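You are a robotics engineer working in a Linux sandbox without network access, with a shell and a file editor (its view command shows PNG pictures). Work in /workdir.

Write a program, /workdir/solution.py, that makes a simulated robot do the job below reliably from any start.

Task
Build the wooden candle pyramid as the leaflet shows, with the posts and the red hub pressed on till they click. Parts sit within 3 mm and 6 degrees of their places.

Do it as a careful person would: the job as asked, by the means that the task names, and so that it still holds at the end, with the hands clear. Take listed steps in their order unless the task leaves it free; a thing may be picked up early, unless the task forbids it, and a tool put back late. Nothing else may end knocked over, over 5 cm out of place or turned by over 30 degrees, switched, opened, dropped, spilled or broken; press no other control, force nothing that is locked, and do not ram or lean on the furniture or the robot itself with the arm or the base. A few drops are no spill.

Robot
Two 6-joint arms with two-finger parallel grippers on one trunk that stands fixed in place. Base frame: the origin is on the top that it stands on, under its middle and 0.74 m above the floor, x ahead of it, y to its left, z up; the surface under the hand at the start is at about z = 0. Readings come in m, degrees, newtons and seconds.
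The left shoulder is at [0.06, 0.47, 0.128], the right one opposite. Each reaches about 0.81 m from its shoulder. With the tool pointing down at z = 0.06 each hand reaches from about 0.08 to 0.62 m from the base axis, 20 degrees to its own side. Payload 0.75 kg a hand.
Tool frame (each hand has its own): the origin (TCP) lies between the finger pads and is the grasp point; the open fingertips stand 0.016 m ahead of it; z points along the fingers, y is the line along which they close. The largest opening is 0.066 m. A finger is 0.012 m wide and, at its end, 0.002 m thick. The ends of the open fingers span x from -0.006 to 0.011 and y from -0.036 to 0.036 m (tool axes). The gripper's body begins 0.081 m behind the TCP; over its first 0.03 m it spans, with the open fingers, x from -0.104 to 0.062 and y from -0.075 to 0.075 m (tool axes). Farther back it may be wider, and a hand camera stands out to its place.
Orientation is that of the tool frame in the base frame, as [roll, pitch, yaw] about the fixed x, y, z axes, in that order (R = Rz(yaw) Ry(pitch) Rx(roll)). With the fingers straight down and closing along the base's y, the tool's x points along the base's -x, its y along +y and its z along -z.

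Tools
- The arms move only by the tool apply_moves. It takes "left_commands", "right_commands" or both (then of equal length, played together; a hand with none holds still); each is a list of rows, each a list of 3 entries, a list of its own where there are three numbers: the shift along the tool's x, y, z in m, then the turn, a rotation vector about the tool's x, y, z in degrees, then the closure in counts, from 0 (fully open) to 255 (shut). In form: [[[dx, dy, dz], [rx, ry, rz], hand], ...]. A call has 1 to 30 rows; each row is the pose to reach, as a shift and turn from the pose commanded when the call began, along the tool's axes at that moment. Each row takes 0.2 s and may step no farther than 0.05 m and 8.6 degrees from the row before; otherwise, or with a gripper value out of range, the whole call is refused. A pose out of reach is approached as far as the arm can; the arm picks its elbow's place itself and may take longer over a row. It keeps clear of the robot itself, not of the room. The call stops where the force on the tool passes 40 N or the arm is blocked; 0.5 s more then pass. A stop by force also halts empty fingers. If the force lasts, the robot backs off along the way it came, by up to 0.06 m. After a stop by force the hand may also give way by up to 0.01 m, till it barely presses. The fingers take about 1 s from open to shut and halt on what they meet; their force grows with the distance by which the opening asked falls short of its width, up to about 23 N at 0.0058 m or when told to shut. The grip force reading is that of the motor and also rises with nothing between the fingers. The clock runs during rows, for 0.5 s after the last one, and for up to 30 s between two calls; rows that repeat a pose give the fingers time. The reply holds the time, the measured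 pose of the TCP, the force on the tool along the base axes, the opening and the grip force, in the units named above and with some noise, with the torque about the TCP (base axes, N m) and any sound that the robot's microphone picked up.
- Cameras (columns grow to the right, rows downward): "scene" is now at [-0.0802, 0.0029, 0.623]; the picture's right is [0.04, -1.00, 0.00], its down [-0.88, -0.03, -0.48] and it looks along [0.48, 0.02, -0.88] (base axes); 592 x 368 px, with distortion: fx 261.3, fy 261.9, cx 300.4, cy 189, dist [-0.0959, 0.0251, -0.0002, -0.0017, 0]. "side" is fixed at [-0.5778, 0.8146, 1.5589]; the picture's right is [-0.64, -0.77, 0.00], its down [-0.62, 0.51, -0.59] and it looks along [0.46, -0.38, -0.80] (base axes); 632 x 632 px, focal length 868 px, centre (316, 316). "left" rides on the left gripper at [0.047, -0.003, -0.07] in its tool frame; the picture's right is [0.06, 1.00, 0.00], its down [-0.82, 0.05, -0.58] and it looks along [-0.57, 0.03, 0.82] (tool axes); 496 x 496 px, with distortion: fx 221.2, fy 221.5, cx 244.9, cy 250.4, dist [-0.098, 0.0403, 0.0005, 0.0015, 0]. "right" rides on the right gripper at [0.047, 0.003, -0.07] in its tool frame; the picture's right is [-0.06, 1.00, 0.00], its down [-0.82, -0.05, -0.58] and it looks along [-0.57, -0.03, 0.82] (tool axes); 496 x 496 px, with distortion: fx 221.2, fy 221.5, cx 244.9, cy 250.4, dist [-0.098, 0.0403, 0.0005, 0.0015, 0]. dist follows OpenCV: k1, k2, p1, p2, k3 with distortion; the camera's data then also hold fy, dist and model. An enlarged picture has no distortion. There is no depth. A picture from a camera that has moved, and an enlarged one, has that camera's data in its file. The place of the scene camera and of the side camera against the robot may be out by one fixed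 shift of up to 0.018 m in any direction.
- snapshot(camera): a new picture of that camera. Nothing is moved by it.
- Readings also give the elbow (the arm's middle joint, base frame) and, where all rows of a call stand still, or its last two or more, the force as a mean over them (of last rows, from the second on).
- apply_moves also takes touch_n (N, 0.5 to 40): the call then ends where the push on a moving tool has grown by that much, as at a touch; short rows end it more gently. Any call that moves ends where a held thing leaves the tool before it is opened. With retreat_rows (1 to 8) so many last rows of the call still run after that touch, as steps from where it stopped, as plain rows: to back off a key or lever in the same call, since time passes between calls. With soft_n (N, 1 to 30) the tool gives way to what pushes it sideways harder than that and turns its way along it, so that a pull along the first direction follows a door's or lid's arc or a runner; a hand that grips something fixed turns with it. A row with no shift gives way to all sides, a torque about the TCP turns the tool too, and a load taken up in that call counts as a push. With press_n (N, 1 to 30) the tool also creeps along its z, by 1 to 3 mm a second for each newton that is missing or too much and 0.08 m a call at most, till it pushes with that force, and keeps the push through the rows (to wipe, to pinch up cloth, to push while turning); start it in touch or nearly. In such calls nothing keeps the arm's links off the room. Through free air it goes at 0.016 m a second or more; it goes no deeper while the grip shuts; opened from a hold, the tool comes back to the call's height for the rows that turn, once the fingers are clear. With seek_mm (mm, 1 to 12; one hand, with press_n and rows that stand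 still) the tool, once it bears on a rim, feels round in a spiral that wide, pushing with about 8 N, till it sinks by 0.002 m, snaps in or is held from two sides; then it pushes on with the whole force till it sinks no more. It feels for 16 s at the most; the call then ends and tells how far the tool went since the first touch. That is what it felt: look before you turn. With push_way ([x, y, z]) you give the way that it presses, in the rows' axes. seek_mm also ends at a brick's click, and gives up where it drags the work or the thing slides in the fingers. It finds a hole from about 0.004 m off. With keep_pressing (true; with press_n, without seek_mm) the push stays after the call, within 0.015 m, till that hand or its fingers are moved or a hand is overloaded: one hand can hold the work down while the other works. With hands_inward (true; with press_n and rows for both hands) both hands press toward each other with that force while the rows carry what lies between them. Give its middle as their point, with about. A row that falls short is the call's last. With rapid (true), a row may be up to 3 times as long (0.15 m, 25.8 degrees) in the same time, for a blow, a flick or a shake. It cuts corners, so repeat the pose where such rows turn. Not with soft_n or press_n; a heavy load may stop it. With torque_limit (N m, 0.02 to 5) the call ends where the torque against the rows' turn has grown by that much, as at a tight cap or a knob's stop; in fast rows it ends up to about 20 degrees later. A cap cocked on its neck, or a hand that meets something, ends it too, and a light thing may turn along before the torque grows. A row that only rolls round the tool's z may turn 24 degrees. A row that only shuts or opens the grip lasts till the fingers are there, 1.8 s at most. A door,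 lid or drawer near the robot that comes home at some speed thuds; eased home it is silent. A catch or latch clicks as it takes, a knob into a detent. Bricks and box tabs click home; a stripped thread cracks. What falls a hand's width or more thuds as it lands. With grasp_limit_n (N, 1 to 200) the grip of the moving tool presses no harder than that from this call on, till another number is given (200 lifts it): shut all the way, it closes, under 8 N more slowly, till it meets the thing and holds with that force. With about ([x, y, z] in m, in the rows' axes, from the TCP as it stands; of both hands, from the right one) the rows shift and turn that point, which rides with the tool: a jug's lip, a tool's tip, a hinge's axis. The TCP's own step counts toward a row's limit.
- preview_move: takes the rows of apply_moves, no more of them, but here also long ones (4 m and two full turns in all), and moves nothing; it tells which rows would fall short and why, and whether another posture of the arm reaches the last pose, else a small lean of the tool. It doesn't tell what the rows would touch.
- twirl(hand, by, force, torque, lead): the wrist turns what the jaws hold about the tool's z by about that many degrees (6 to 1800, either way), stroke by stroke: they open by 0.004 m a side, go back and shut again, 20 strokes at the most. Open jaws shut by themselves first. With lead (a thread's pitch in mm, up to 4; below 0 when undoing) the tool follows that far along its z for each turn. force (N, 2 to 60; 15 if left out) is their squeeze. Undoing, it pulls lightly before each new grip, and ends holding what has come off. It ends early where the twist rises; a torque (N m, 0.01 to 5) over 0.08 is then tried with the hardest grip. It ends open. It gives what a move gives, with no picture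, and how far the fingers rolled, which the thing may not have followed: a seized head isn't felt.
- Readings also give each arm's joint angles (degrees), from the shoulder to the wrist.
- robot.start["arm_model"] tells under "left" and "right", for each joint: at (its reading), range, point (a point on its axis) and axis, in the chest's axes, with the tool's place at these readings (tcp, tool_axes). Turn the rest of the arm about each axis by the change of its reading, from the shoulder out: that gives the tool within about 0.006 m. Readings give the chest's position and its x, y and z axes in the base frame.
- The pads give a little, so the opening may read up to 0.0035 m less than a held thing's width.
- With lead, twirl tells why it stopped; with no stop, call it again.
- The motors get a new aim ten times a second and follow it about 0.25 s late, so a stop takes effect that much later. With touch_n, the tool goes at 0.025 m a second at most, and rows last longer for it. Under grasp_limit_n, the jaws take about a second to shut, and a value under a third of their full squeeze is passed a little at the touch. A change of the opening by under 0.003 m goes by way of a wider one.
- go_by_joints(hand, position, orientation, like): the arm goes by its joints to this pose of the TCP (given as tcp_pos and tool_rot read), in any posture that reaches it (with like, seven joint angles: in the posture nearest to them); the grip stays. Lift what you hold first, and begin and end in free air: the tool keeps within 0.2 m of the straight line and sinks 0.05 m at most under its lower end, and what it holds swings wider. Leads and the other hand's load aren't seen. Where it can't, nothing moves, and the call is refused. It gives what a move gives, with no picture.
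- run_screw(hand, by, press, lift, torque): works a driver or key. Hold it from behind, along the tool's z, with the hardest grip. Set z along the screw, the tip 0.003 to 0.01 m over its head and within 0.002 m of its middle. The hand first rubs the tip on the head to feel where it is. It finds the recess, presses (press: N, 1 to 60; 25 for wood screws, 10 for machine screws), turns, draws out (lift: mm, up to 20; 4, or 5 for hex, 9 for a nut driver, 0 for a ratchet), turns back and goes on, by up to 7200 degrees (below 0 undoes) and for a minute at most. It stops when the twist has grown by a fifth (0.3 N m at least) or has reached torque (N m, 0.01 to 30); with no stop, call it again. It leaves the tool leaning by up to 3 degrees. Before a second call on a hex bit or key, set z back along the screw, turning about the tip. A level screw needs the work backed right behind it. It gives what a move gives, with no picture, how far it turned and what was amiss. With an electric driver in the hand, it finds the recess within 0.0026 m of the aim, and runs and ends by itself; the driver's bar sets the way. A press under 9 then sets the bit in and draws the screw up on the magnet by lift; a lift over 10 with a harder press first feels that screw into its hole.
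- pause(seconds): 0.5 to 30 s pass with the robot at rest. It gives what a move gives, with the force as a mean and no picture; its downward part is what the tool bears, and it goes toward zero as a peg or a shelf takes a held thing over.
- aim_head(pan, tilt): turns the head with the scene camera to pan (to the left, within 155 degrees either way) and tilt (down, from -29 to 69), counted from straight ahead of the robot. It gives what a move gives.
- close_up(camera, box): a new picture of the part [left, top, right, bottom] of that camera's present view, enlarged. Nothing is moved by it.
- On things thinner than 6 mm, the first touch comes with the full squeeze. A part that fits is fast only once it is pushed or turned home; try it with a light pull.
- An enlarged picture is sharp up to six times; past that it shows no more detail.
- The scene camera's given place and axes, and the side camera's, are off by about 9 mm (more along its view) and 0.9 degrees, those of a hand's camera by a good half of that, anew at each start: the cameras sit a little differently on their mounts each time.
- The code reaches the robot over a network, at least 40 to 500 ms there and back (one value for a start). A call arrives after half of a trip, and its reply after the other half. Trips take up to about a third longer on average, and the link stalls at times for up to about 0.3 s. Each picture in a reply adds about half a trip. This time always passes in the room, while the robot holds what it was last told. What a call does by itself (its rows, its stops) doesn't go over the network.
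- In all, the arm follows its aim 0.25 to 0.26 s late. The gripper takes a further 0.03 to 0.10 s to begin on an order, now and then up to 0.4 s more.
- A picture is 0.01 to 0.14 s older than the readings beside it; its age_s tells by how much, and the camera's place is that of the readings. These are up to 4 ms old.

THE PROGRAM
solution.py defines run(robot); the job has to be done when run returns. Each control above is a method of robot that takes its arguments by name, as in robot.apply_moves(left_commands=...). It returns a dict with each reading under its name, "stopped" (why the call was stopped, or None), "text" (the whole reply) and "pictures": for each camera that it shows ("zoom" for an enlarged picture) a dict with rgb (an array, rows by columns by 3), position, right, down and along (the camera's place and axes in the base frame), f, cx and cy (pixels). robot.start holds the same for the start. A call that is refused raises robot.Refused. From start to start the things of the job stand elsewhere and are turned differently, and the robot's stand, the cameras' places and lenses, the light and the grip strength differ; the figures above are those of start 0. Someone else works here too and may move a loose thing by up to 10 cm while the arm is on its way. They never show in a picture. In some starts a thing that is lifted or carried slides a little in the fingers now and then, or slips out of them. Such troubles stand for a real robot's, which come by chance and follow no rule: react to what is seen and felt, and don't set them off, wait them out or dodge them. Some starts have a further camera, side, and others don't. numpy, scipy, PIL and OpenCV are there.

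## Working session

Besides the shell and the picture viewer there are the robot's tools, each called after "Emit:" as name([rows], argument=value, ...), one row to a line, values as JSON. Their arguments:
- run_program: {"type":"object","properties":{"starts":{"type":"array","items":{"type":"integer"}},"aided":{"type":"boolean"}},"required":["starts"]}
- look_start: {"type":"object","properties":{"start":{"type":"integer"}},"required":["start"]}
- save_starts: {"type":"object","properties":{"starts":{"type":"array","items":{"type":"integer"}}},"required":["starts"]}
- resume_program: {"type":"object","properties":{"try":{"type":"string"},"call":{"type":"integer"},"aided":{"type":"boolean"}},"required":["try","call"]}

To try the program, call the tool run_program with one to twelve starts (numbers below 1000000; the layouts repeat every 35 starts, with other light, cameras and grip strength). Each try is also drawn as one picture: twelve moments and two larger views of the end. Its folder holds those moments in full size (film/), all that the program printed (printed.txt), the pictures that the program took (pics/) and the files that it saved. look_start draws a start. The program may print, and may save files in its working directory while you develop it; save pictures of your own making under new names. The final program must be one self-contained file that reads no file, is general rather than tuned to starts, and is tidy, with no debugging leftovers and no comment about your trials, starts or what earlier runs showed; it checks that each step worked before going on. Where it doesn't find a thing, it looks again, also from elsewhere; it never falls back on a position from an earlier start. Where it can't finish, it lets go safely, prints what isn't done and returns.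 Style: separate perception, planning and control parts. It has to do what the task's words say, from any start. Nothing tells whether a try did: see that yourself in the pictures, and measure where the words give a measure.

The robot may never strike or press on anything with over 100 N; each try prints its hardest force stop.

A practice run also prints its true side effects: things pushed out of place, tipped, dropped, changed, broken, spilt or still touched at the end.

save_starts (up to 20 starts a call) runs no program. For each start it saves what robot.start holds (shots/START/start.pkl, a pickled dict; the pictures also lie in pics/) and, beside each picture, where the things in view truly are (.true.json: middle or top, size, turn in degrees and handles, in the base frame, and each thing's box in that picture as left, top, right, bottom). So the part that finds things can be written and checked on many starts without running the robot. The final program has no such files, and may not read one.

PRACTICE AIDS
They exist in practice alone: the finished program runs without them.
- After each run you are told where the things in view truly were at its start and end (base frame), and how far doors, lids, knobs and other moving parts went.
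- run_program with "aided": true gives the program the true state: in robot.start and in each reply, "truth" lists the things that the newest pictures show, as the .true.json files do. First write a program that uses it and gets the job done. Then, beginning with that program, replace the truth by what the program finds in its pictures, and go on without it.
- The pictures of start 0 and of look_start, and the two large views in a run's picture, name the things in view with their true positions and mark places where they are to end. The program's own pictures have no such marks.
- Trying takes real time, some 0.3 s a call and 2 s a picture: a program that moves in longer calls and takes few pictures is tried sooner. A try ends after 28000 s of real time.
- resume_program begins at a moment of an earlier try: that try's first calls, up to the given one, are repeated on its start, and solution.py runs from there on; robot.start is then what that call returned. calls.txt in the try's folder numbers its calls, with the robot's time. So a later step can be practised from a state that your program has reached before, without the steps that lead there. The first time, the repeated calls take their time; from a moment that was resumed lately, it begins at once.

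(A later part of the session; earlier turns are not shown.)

View /tmp/a.png

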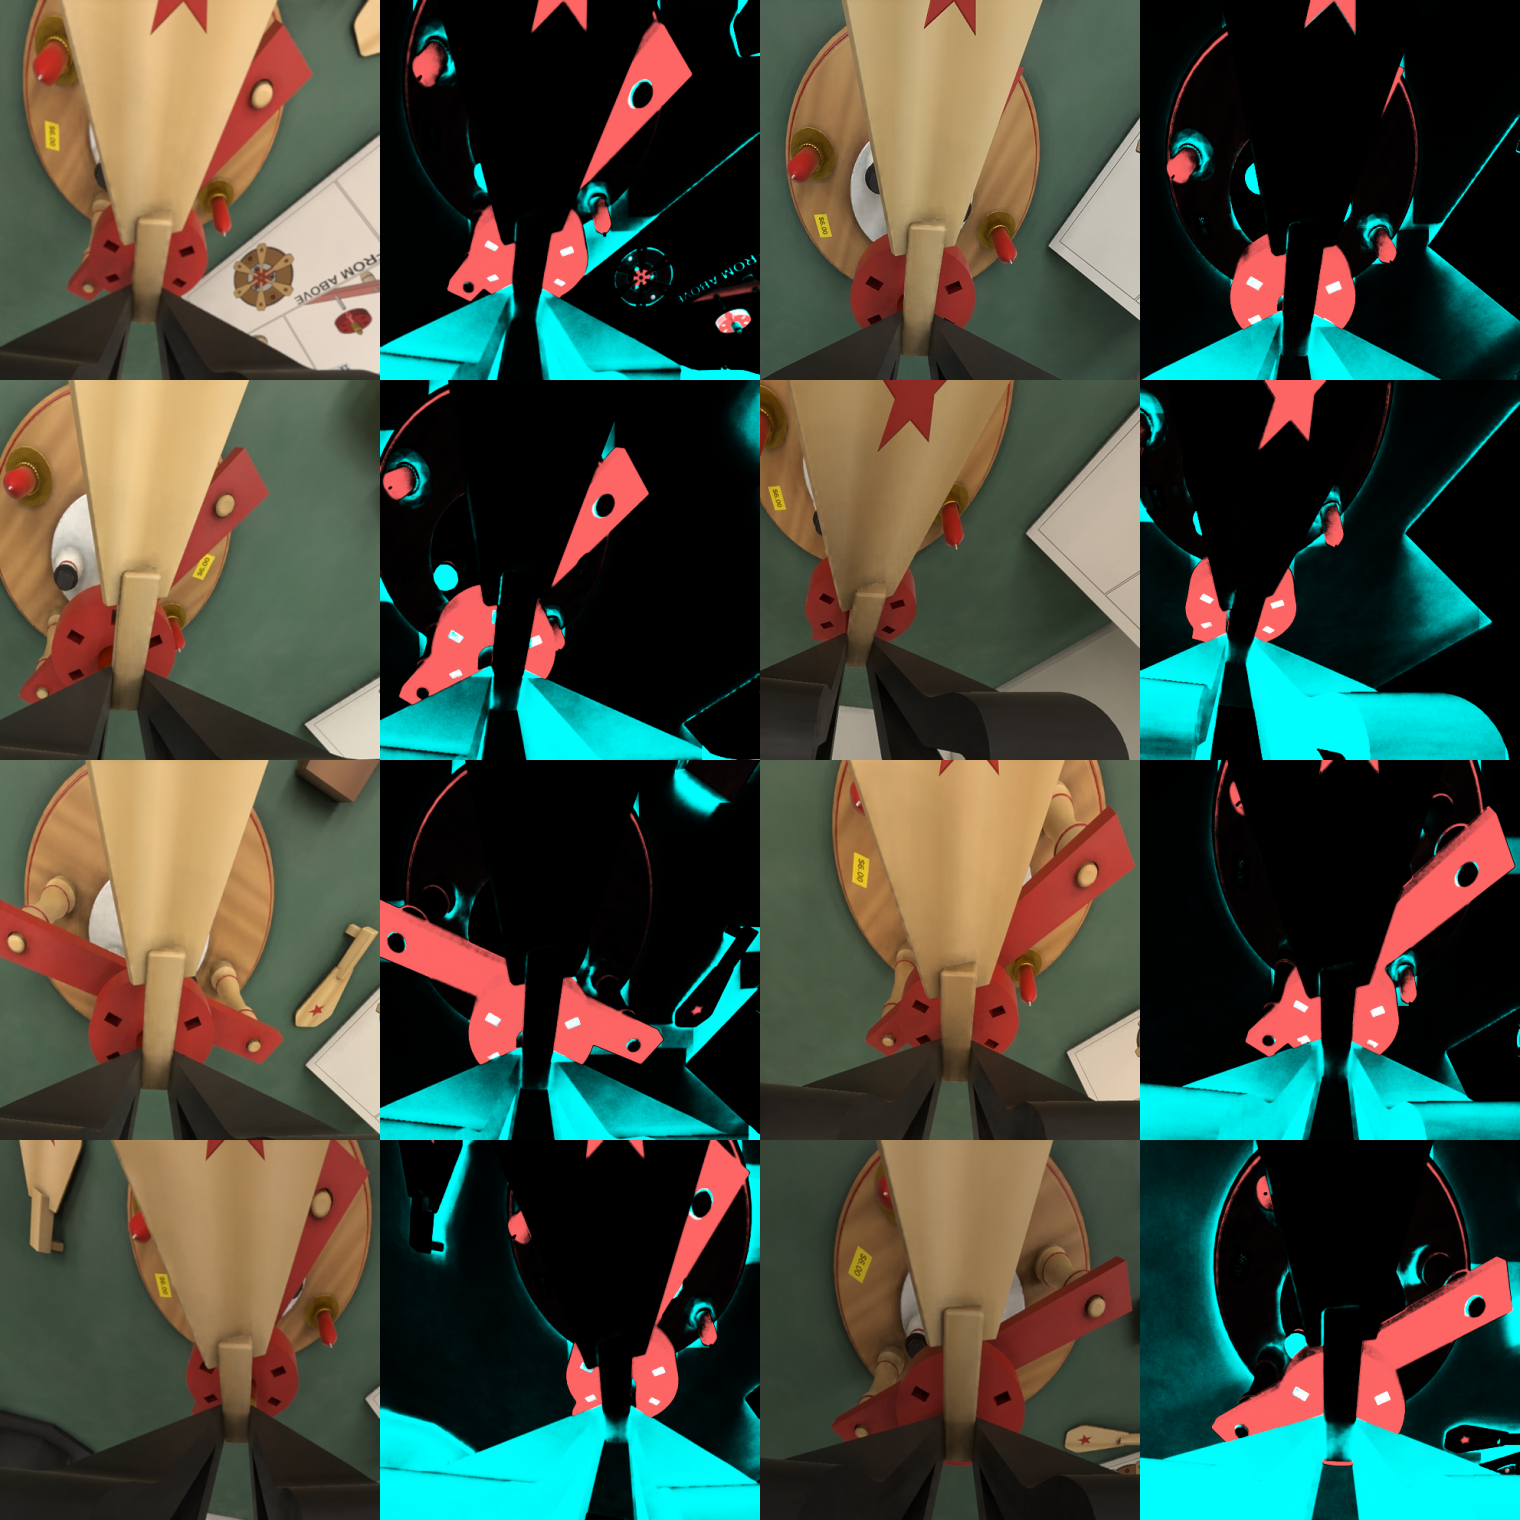

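```bash
cd /workdir; ls; wc -l src/*.py; cat build.sh
```

```text
bak
build.sh
data
dev
pics
runs
shots
solution.py
src
start0
   122 src/a_geometry.py
   149 src/b_solids.py
   199 src/c_parts.py
   207 src/d_vision.py
    71 src/e_arm.py
   218 src/f_belief.py
   191 src/g_eyes.py
   242 src/h_survey.py
   155 src/j_space.py
   356 src/k_plan.py
   189 src/m_control.py
   241 src/n_skills.py
   171 src/o_job.py
  2511 total
#!/bin/bash
# build.sh [dev] : concatenates src/*.py (and the tracing, for dev) into solution.py
cd /workdir; cat src/*.py > solution.py
[ "$1" = dev ] && cat dev/trace.py >> solution.py
python -m py_compile solution.py && wc -l solution.py; rm -rf __pycache__
```

```bash
cd /workdir; cat src/o_job.py
```

```text
# ======================================================================================
# The job
# ======================================================================================

class Job:
    """Works through the leaflet, always from what is known now, and looks again after every setback."""

    MOST_MOVES, MOST_SETBACKS, MOST_STALLS, TILT = 160, 40, 4, 63

    def __init__(self, robot):
        self.rig = Rig(robot)
        self.scene = Scene(self.rig)
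        self.eyes, self.planner = Eyes(self.rig, self.scene), Planner(self.scene)
        self.survey = Survey(self.rig, self.scene, self.eyes)
        self.worker = Worker(self.rig, self.scene, self.eyes, self.survey, self.planner)
        self.hands = list(self.rig.hands.values())
        self.move, self.intent, self.sought = None, None, set()
        self.setbacks, self.fumbles, self.stalls, self.upset, self.done = 0, 0, 0, False, False

    # ---- Knowing where everything is

    def prepare(self):
        """Clears the view, finds everything, and brings the hands' cameras and the head's into agreement."""
        for hand in self.hands:
            hand.travel([hand.parking])
        self.rig.call('aim_head', pan=0, tilt=self.TILT)
        self.survey.map_table(self.survey.overview(self.rig.head))
        self.find_lost()
        base = self.scene.one(BASE)
        if not self.scene.known(base):
            raise Setback('the base is nowhere to be seen')
        for hand in self.hands:
            self.eyes.find_mount(hand)
            for turn in (45, 0, -45):
                tool = self.planner.outlook(hand, base.world()[:3, 3], turn)
                if tool is not None:
                    self.worker.go(hand, tool, 25)
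                    self.eyes.look(hand.camera, base)
            self.worker.park(hand)
        self.survey.map_table(self.survey.overview(self.rig.head))

    def find_lost(self):
        """Looks with the head: into the seats, straight ahead, and if need be to both sides."""
        self.survey.search_seats(self.rig.head)
        if not self.survey.sweep(self.rig.head, self.survey.overview(self.rig.head)):
            for pan in (35, -35):
                self.rig.call('aim_head', pan=pan, tilt=self.TILT)
                if self.survey.sweep(self.rig.head, self.survey.overview(self.rig.head)):
                    break
            self.rig.call('aim_head', pan=0, tilt=self.TILT)
        self.sought = set(self.scene.lost())

    def look_about(self, kind):
        """Looks with the hands, behind the pyramid and all over the table, till a part of this kind is found."""
        low, high = self.scene.table
        points = [base.world()[:3, 3] + X * 60 for base in self.scene.all(BASE)]
        points += list(low + (high - low) * grid((0.65, 0.3), (0.2, 0.5, 0.8), [0]))
        for hand in self.hands:
            for point in points:
                wanted = self.scene.free(kind) and not self.scene.loose(kind)
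                tool = self.planner.outlook(hand, point, 0) if wanted else None
                if tool is not None:
                    self.worker.go(hand, tool, 25)
                    self.survey.search_seats(hand.camera)
                    self.survey.search(hand.camera, self.survey.overview(hand.camera))
            self.worker.park(hand)

    def take_stock(self, kind, thorough):
        """Checks that all is where it was, and looks for what is not."""
        doubts = self.survey.doubts() + (self.scene.loose(kind) if thorough else [])
        if doubts or thorough or set(self.scene.lost()) - self.sought:
            self.worker.park(*self.hands)
            self.survey.recheck(doubts)
            if self.scene.lost():
                self.find_lost()
        self.sought &= set(self.scene.lost())
        if not self.scene.all(BASE):
            self.stall('the base is nowhere to be seen')

    # ---- Building

    def kind_due(self):
        return (self.scene.free() or self.scene.seats[::-1])[0].kind

    def stall(self, reason):
        self.stalls += 1
        raise Setback(reason)

    def take_next(self):
        if not self.scene.free():
            self.worker.park(*self.hands)
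        self.take_stock(self.kind_due(), self.stalls > 0)
        if self.scene.free() and not self.scene.loose(self.kind_due()):
            self.look_about(self.kind_due())
        self.done, kind = not self.scene.free(), self.kind_due()
        if self.done:
            return
        self.planner.leeway = 1.5 * self.stalls
        self.move = move = self.planner.next_move(kind)
        if move is None:
            self.stall(f'no {kind.name} can be brought to its place')
        self.worker.park(*(hand for hand in self.hands if hand is not move.hand))
        self.fumbles, self.stalls, self.intent = 0, 0, (move.hand, move.part.world() @ move.hold)
        if move.part.parent is None:
            self.worker.pick(move)
        else:
            self.worker.crank(move)

    def put_load(self, hand):
        if self.fumbles == 2 or not self.scene.all(BASE):
            self.take_stock(hand.load.kind, True)
        fitting = hand.load.kind is self.kind_due() and not self.move.grip.spare and self.fumbles < 4
        place = self.planner.seat_for(hand) if fitting else None
        if place:
            self.intent = (hand, place[1] @ inverse(hand.load.frame))
            self.worker.fit(hand, *place)
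        else:
            self.put_aside(hand)

    def put_aside(self, hand):
        spot = self.planner.spot_for(hand, None if self.fumbles else self.move.spot)
        if spot is None:
            self.stall(f'there is no place to put the {hand.load.kind.name}')
        self.intent = (hand, spot @ inverse(hand.load.frame))
        self.worker.set_down(hand, spot)

    def advance(self):
        loaded = [hand for hand in self.hands if hand.load]
        if loaded:
            self.put_load(loaded[0])
        else:
            self.take_next()

    def retire(self):
        """Leaves both hands empty and clear."""
        for hand in self.hands:
            if hand.load:
                self.put_aside(hand)
        self.worker.park(*self.hands)

    def attempt(self, action):
        """Runs the action, after backing off from the last setback; tells whether it went as planned."""
        self.intent = None
        try:
            for hand in self.hands if self.upset else ():
                self.worker.back_off(hand)
            self.upset = False
            action()
        except Setback as setback:
            print(f'Setback: {setback}')
            self.setbacks, self.fumbles, self.upset = self.setbacks + 1, self.fumbles + 1, True
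            if self.intent:
                self.planner.taboos[self.intent[0]].append(self.intent[1])
        return not self.upset

    def run(self):
        if any(self.attempt(self.prepare) for _ in range(3)):
            for _ in range(self.MOST_MOVES):
                if self.done or self.setbacks >= self.MOST_SETBACKS or self.stalls >= self.MOST_STALLS:
                    break
                self.attempt(self.advance)
        clear = any(self.attempt(self.retire) for _ in range(5))
        missing = collections.Counter(seat.kind.name for seat in self.scene.free())
        undone = [f'fitting {count} x {name}' for name, count in missing.items()] + ['clearing the hands'] * (not clear)
        print('Not done: ' + ', '.join(undone) if undone else 'The pyramid is built.')


def run(robot):
    Job(robot).run()
```

```bash
cd /workdir; cat src/n_skills.py src/m_control.py
```

```text
# ======================================================================================
# Control: the skills. Each checks its outcome and raises a Setback if it is not as planned.
# ======================================================================================

class Worker:
    # Doubts about a part in the hand, as shifts and turns of the tool.
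    GRASPED, CARRIED, SLID = (1.2, 1, 1.2, 2, 3, 2), (0.3, 0.1, 0.3, 0.2, 0.6, 0.2), (3, 1, 3, 3, 7, 3)
    BUMPED, LET_GO = (0.8, 0.3, 0.8, 1, 3.5, 1), (1.5, 1.5, 3, 3, 3, 3)
    SIDEWAYS_JOINTS = np.array([1, 0, 0, 1, 0, 1], bool)
    # Where to aim, along and across the arm, on each try at a seat.
    ASIDES = ((0.2, 0), (1, 0), (-0.7, 0), (0.6, 0.9), (0.6, -0.9), (1.9, 0), (-0.7, 0.9), (-0.7, -0.9))

    def __init__(self, rig, scene, eyes, survey, planner):
        self.rig, self.scene, self.eyes, self.survey, self.planner = rig, scene, eyes, survey, planner

    # ---- Getting about

    def travel(self, hand, joints, margin=14):
        route = self.planner.roadway(hand).route(hand.joints(), joints, margin)
        if route is None:
            raise Setback(f'the {hand.name} arm has no free way')
        hand.travel(route)
        if hand.load:
            hand.load.loosen(self.CARRIED, np.eye(4))

    def go(self, hand, tool, margin=14):
        self.travel(hand, hand.kinematics.solve(tool, False), margin)

    def park(self, *hands):
        for hand in hands:
            if np.abs(hand.joints() - hand.parking).max() > 8:
                self.travel(hand, hand.parking)

    def back_off(self, hand):
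        """After a setback: finds out whether the load is still there, and draws back into free air."""
        if hand.load:
            hand.relax()
            if hand.gap < 3:
                self.scene.forget(hand.load)
                hand.load = None
            elif seat := self.scene.seat_of(hand.load):
                self.leave(hand, seat)
        for way in [Z] * 3 if hand.load else [-hand.world()[:3, 2]] * 2:
            if self.planner.roadway(hand).room(hand.joints()) < 8:
                with contextlib.suppress(Setback):
                    hand.stroke(25 * way, 8)

    # ---- Taking a part

    def reach_for(self, move):
        """Brings the open fingers round the part, looking at it twice on the way."""
        hand, part = move.hand, move.part
        planned = part.world() @ move.hold
        hand.set_gap(min(move.grip.gap, hand.opening))
        self.go(hand, planned @ shift(z=-STAND_OFF))
        hand.set_gap(move.grip.gap)
        if not self.eyes.look(hand.camera, part):
            self.scene.forget(part)
            self.survey.search(hand.camera, self.survey.overview(hand.camera))
            raise Setback(f'the {part.kind.name} is not where it was')
        tool = part.world() @ move.hold
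        if self.planner.space(hand, move.grip.gap, part, leeway=2).room_along(tool, -STAND_OFF * tool[:3, 2]) < 0:
            raise Setback(f'there is no room to take the {part.kind.name} this way')
        if norm(difference(planned, tool)) > 8:
            self.go(hand, tool @ shift(z=-STAND_OFF))
        hand.approach(tool @ shift(z=-18), 14 * tool[:3, 2])
        self.eyes.look(hand.camera, part)
        goal = (part.world() @ move.hold)[:3, 3]
        for _ in range(2):
            if norm(goal - hand.world()[:3, 3]) > 2.5:
                hand.stroke(goal - hand.world()[:3, 3])
        if norm(goal - hand.world()[:3, 3]) > 6:
            hand.stroke(-STAND_OFF * tool[:3, 2], 8)
            raise Setback(f'the fingers did not get round the {part.kind.name}')

    def pick(self, move):
        hand, part = move.hand, move.part
        self.reach_for(move)
        hand.set_gap(0)
        if hand.gap < 3:
            self.scene.forget(part)
            hand.set_gap(move.grip.gap)
            raise Setback(f'the fingers missed the {part.kind.name}')
        hand.load = part.put(hand, inverse(hand.world()) @ part.world(), self.GRASPED, np.eye(4))
        part.slack = (self.SLID, np.eye(4))
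        hand.glide(moved(hand.world(), Z * LIFT), 8)
        self.check_load(hand, self.eyes.frame(hand.camera, [part]), squarings(part.kind, move.hold))

    def check_load(self, hand, view, changes=(np.eye(4),)):
        part = hand.load
        if hand.gap < 3 or not any(self.eyes.measure(hand.camera, view, part, some) for some in (changes, slides(part.frame))):
            raise Setback(f'the {part.kind.name} is not in the hand as it should be')

    # ---- Fitting it

    def watch(self, hand, seat, afresh=False):
        """Measures the load and what it is to go onto in one picture; afresh, if that may have been disturbed."""
        base = self.scene.one(BASE)
        if afresh:
            base.loosen((0.5, 0.5, 0, 0, 0, 0.3))
            self.scene.right_rotor()
        view = self.eyes.frame(hand.camera, [hand.load, seat.parent])
        self.check_load(hand, view)
        if seat.kind is HUB:
            self.eyes.measure(hand.camera, view, base)
        measure = self.eyes.measure_turning if afresh and seat.parent is not base else self.eyes.measure
        if not measure(hand.camera, view, seat.parent):
            raise Setback(f'the {seat.parent.kind.name} is not where it was')

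    def watch_from_aside(self, hand, seat):
        shaft = self.scene.all(TURNTABLE) if seat.kind is CROSSBAR else []
        self.eyes.glance(self.rig.head, [seat.parent, hand.load, *shaft])

    def goal(self, hand, seat, offset):
        """The load's frame at this offset from its seat. Over the shaft, the crossbar goes by the shaft's tip."""
        if seat.kind is CROSSBAR and offset[2] > rim_height(CROSSBAR):
            offset = offset + (carry(self.scene.one(TURNTABLE).world(), Z * SHAFT_TOP) - seat.world()[:3, 3]) * (1, 1, 0)
        return moved(seat.nearest(hand.load.world()), offset)

    def miss(self, hand, seat, offset=0 * Z):
        """How the load lies against its goal: shifts and turns, along and across the arm and up."""
        part, goal, axes = hand.load.world(), self.goal(hand, seat, offset), rot(Z * hand.arm.joints[0])
        return np.r_[(part[:3, 3] - goal[:3, 3]) @ axes, rotvec(part @ inverse(goal)) @ axes]

    def line_up(self, hand, seat, offset, run_up):
        """Approaches the place just over the seat again and again, till the load is in line."""
        aim, keep = HANDLING[seat.kind].aim, False
        for attempt in range(10):
            hand.approach(self.goal(hand, seat, offset) @ inverse(hand.load.frame), -run_up * Z, keep)
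            if attempt == 0:
                self.watch(hand, seat)
                self.watch_from_aside(hand, seat)
            along, across, up, roll, pitch, yaw = np.abs(self.miss(hand, seat, offset))
            sideways = across < aim and roll < 1.5 and yaw < (0.5 if seat.kind is CROSSBAR else 1.5)
            if sideways and along < 1.2 * aim and pitch < 1.5 and up < 3:
                break
            keep = self.SIDEWAYS_JOINTS & sideways

    def enter(self, hand, seat, rim, run_up=14):
        """Lowers the load past the rim. Where it bears on the rim, it looks again and tries a little to the side."""
        held = hand.load.frame
        for aside in self.ASIDES:
            self.line_up(hand, seat, rot(Z * hand.arm.joints[0]) @ (*aside, rim + 4.5), run_up)
            hand.stroke(-Z * (self.miss(hand, seat)[2] - rim + 6))
            if self.miss(hand, seat)[2] < rim - 2.5:
                return
            hand.relax()
            hand.stroke(Z * (run_up + 4))
            hand.load.loosen(self.BUMPED, shift(z=FINGER_TIP / 2))
            self.watch(hand, seat, True)
            if norm(difference(held, hand.load.frame)[3:]) > 10:
                raise Setback(f'the {seat.kind.name} has turned in the fingers')
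        raise Setback(f'the {seat.kind.name} would not go in')

    def press_home(self, hand, seat):
        clicks = self.rig.clicks
        try:
            hand.stroke(-Z * (self.miss(hand, seat)[2] + 2))
            for _ in range(10 if HANDLING[seat.kind].clicks else 3):
                if self.rig.clicks > clicks or not HANDLING[seat.kind].clicks and self.miss(hand, seat)[2] < 1:
                    break
                hand.stroke(-3 * Z)
        finally:
            seat.clicked = self.rig.clicks > clicks

    def fit(self, hand, seat, frame):
        kind, height = seat.kind, rim_height(seat.kind)
        planned = frame @ inverse(hand.load.frame)
        self.go(hand, moved(planned, Z * (height + 27)))
        self.watch(hand, seat, True)
        self.survey.search_seats(hand.camera)
        if seat.part:
            raise Setback(f'there is a {kind.name} in that seat already')
        if norm(difference(planned, seat.nearest(frame) @ inverse(hand.load.frame))) > 15:
            raise Setback(f'the {kind.name} or its seat has shifted')
        if kind is CROSSBAR:
            self.enter(hand, seat, height)
            hand.glide(moved(seat.nearest(frame), Z * 28) @ inverse(hand.load.frame), 6)
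        self.enter(hand, seat, HANDLING[kind].rim, 10 if kind is CROSSBAR else 14)
        self.press_home(hand, seat)
        if not seat.clicked:
            self.watch(hand, seat)
        if not seat.clicked and not seat.holds(hand.load):
            raise Setback(f'the {kind.name} did not go home')
        self.leave(hand, seat)

    def set_down(self, hand, frame):
        """Puts the load on the table. If it is let go leaning, it has to be found again."""
        part = hand.load
        self.go(hand, moved(frame, Z * LIFT) @ inverse(part.frame))
        self.eyes.look(hand.camera, part)
        hand.approach(moved(frame, Z * 10) @ inverse(part.frame), -14 * Z)
        hand.stroke(-Z * (part.kind.lowest(part.world()) + 2.5), 4)
        if part.kind.leans(frame).min() < 3:
            return self.leave(hand)
        self.let_go(hand)
        self.scene.forget(part)
        return self.withdraw(hand)

    # ---- Letting go

    def let_go(self, hand, seat=None):
        part, gap = hand.load, self.planner.held_grip(hand, seat is not None).gap
        hand.relax()
        part.put(None, seat.nearest(part.world()) if seat else part.world(), self.LET_GO)
        self.scene.settle(part, self.LET_GO)
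        hand.load = None
        hand.set_gap(gap)

    def withdraw(self, hand):
        hand.glide(hand.world() @ shift(z=-STAND_OFF), 10)

    def leave(self, hand, seat=None):
        """Opens the fingers, draws back and looks whether the part has stayed."""
        part = hand.load
        self.let_go(hand, seat)
        if part.kind is VANE and self.scene.rides(part):
            self.swing(hand, part)
        self.look_back(hand, part)

    def crank(self, move):
        self.reach_for(move)
        self.swing(move.hand, move.part)
        self.look_back(move.hand, move.part)

    def swing(self, hand, part):
        """With the open fingers round a part on the rotor, brings the next free seat round."""
        tools = self.planner.swing(hand, moved(hand.world(), Z), part.kind)[1]
        if tools:
            before = hand.world()
            hand.move([hand.motor_joints(tool) for tool in tools], 0.15)
            self.scene.one(TURNTABLE).change(spin(rotvec(hand.world() @ inverse(before))[2]))

    def look_back(self, hand, part):
        self.withdraw(hand)
        if not self.eyes.look(hand.camera, part):
            self.scene.forget(part)
            raise Setback(f'the {part.kind.name} did not stay where it was put')
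        self.scene.settle(part, (0.5, 0.5, 0.5, 1, 1, 1))


# ======================================================================================
# Control: the link to the robot, and the hands
# ======================================================================================

class Setback(Exception):
    """A step did not go as planned."""


class Rig:
    """Every call goes through here, so that the belief follows the readings."""

    def __init__(self, robot):
        self.robot, self.belief, self.reading, self.clicks = robot, Belief(), robot.start, 0
        self.hands = {name: Hand(self, name) for name in SIDES}
        picture = robot.start['pictures']['scene']
        mast = Body(self.belief).put(None, np.eye(4), (8, 8, 8, 0.1, 0.1, 0.1))
        self.head = Camera(self.belief, 'scene', picture).put(mast, np.eye(4), (6, 6, 9, 1, 1, 1))
        self.head.link = camera_frame(picture)

    def call(self, name, **arguments):
        try:
            reply = getattr(self.robot, name)(**arguments)
        except self.robot.Refused as refusal:
            raise Setback(f'{name} was refused: {refusal}') from refusal
        self.clicks += any(sound in reply['text'] for sound in ('heard: snap', 'heard: click'))
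        if 'left_tcp_pos' in reply:
            self.reading = reply
            for hand in self.hands.values():
                hand.follow(hand.read_pose())
        return reply


class Hand(Body):
    """One gripper. Poses given to it are true ones; it allows for offsets, sag and friction."""

    FULL_GAP = 66
    WANDER = (0.5, 0.5, 0.5, 0.2, 0.2, 0.2)
    RUN_UP = np.array([0, 0.8, 0.8, 0, 0, 0])

    def __init__(self, rig, name):
        super().__init__(rig.belief)
        self.rig, self.name, self.kinematics = rig, name, Kinematics(SIDES[name])
        self.parking = np.array([-8.0 * SIDES[name], -8, 72, 0, 100, 0])
        self.arm = Linkage(rig.belief, self.kinematics)
        self.put(self.arm, np.eye(4), self.WANDER)
        self.link = shift(0.9, 0.2, 0.9)
        self.follow(self.read_pose())
        picture = rig.reading['pictures'][name]
        self.camera = Camera(rig.belief, name, picture).put(self, np.eye(4), (5, 5, 5, 0.5, 0.5, 0.5))
        self.camera.link = inverse(self.read_pose()) @ camera_frame(picture)
        self.drag, self.learnt = np.zeros(6), np.zeros((2, 6))
        self.order, self.adrift, self.closure, self.load = self.read_pose(), True, 0, None

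    def read(self, what):
        return np.array(self.rig.reading[f'{self.name}_{what}'], float)

    def read_pose(self):
        return pose(Rotation.from_euler('xyz', self.read('tool_rot'), degrees=True).as_matrix(), 1000 * self.read('tcp_pos'))

    @property
    def gap(self):
        return round(1000 * float(self.read('finger_gap')), 1)

    @property
    def opening(self):
        """The gap that was last asked for."""
        return self.FULL_GAP * (1 - self.closure / 255)

    def follow(self, read_pose):
        joints = self.kinematics.solve(read_pose, False)
        self.fade(np.exp(-max(np.abs(joints - self.arm.joints).max() - 0.2, 0) / 25), self.WANDER)
        self.arm.joints = joints

    def joints(self):
        """The posture in which an ideal arm would hold the tool where this one does."""
        return self.kinematics.solve(self.world(), False)

    def shapes(self):
        tool = self.world()
        frames = self.kinematics.frames(self.arm.joints + self.arm.offsets)
        return [(make_fingers(round(2 * self.gap) / 2), tool), (PALM, tool), *zip(LINKS, frames)]

    def take_over(self):
        """If the commanded pose is only roughly known, sets it anew where the hand is. Only in free air."""
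        if self.adrift:
            order = self.kinematics.forward(self.arm.joints - self.lag(self.arm.joints))
            with contextlib.suppress(Setback):
                self.rig.call('go_by_joints', hand=self.name, position=list(order[:3, 3] / 1000),
                              orientation=list(Rotation.from_matrix(order[:3, :3]).as_euler('xyz', degrees=True)),
                              like=list(self.read('joint angles')))
                self.order, self.adrift = order, False

    def send(self, orders):
        """Plays commanded poses, as the motors read them."""
        for first in range(0, len(orders), 30):
            steps = [difference(self.order, order) for order in orders[first:first + 30]]
            rows = [[list(step[:3] / 1000), list(step[3:]), self.closure] for step in steps]
            reply = self.rig.call('apply_moves', **{f'{self.name}_commands': rows})
            self.order = orders[first + len(rows) - 1]
            trouble = reply['stopped'] or next((key for key in reply if 'out of reach' in key), None)
            if trouble:
                self.order, self.adrift = self.read_pose(), True
                raise Setback(trouble)

    def lag(self, joints):
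        """How far from its aim each joint rests, through sag and the friction of its last motion."""
        lever = norm((carry(self.kinematics.forward(joints), -110 * Z) - self.kinematics.shoulder)[:2]) / 1000
        sag, friction = np.array([(0, 2.2 * lever, 0.47, 0, 0.1, 0), (0.12, 0.2 + 1.25 * lever, 0.52, 0.16, 0.16, 0.17)])
        return sag - friction * self.drag + (self.learnt * (1 + np.outer((1, -1), self.drag)) / 2).sum(0)

    def motor_joints(self, tool):
        """What the joints read when the true tool is at this pose."""
        return self.kinematics.solve(tool @ inverse(self.link @ self.frame), False) - self.arm.offsets

    def lead(self, postures):
        """The aims that bring the joints through these readings."""
        aims = []
        for last, joints in zip([self.arm.joints] + postures, postures):
            self.drag = np.clip(self.drag + (joints - last) / 0.12, -1, 1)
            aims.append(joints - self.lag(joints))
        return aims

    def play(self, aims):
        orders = [self.order]
        for aim in aims:
            step = difference(orders[-1], self.kinematics.forward(aim))
            count = int(max(norm(step[:3]) / 48, norm(step[3:]) / 8.3)) + 1
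            orders += [nudge(orders[-1], step * (k + 1) / count) for k in range(count)]
        self.send(orders[1:])

    def move(self, postures, rate=0.3, keep=False):
        """Goes through these postures in free air, and learns from where it comes to rest.

        The joints marked in keep return to the aims that they have, so that friction holds them."""
        aim, drag = self.kinematics.solve(self.order, False), self.drag
        aims = [np.where(keep, aim + joints - postures[-1], new) for joints, new in zip(postures, self.lead(postures))]
        self.drag = np.where(keep, drag, self.drag)
        self.play(aims + aims[-1:])
        miss = np.where(keep | self.adrift, 0, np.clip(self.arm.joints - postures[-1], -1, 1))
        self.learnt = self.learnt + rate * miss * (np.outer((1, -1), self.drag) > 0.5)

    def approach(self, tool, way, keep=False):
        """Comes to the pose along this way, with a run-up that takes up the big joints' friction."""
        goal = self.motor_joints(tool)
        change = goal - self.motor_joints(moved(tool, -way))
        start = goal - np.where(change < -0.3 * self.RUN_UP, -1, 1) * np.maximum(np.abs(change), self.RUN_UP)
        self.move([start, start, goal], 0.4, keep)

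    def stroke(self, way, stride=5):
        """Shifts the command straight on, perhaps into contact; joints with no part in it stay put."""
        now = self.world()
        lead = self.kinematics.solve(self.order, False) - self.motor_joints(now)
        shares = np.linspace(0, 1, int(norm(way) / stride) + 2)[1:]
        aims = [lead + self.motor_joints(moved(now, way * share)) for share in shares]
        self.play(aims + aims[-1:])

    def line(self, tool, stride):
        start = self.world()
        step = difference(start, tool)
        count = int(max(norm(step[:3]), 4 * norm(step[3:])) / stride) + 1
        return [nudge(start, step * (k + 1) / count) for k in range(count)]

    def glide(self, tool, stride=12):
        self.move([self.motor_joints(step) for step in self.line(tool, stride)])

    def travel(self, postures):
        """Follows a route, easing in and out of each leg."""
        self.take_over()
        tools, last = [], self.joints()
        for joints in postures:
            count = int(max(joint_travel(joints - last) / 30, np.abs(joints - last).max() / 6)) + 2
            shares = np.arange(1, count + 1) / count
            tools += [self.kinematics.forward(last + (joints - last) * share)
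                      for share in shares - 0.06 * np.sin(2 * np.pi * shares)]
            last = joints
        self.move([self.motor_joints(tool) for tool in tools], 0.15)
        self.take_over()

    def set_gap(self, gap):
        closure = int(np.clip(round(255 * (1 - gap / self.FULL_GAP)), 0, 255))
        if closure != self.closure:
            self.closure = closure
            self.send([self.order] * (2 + int(abs(gap - self.gap) / 12)))

    def relax(self):
        """Takes the push off the tool."""
        self.play(self.lead([self.arm.joints]) * 2)
```

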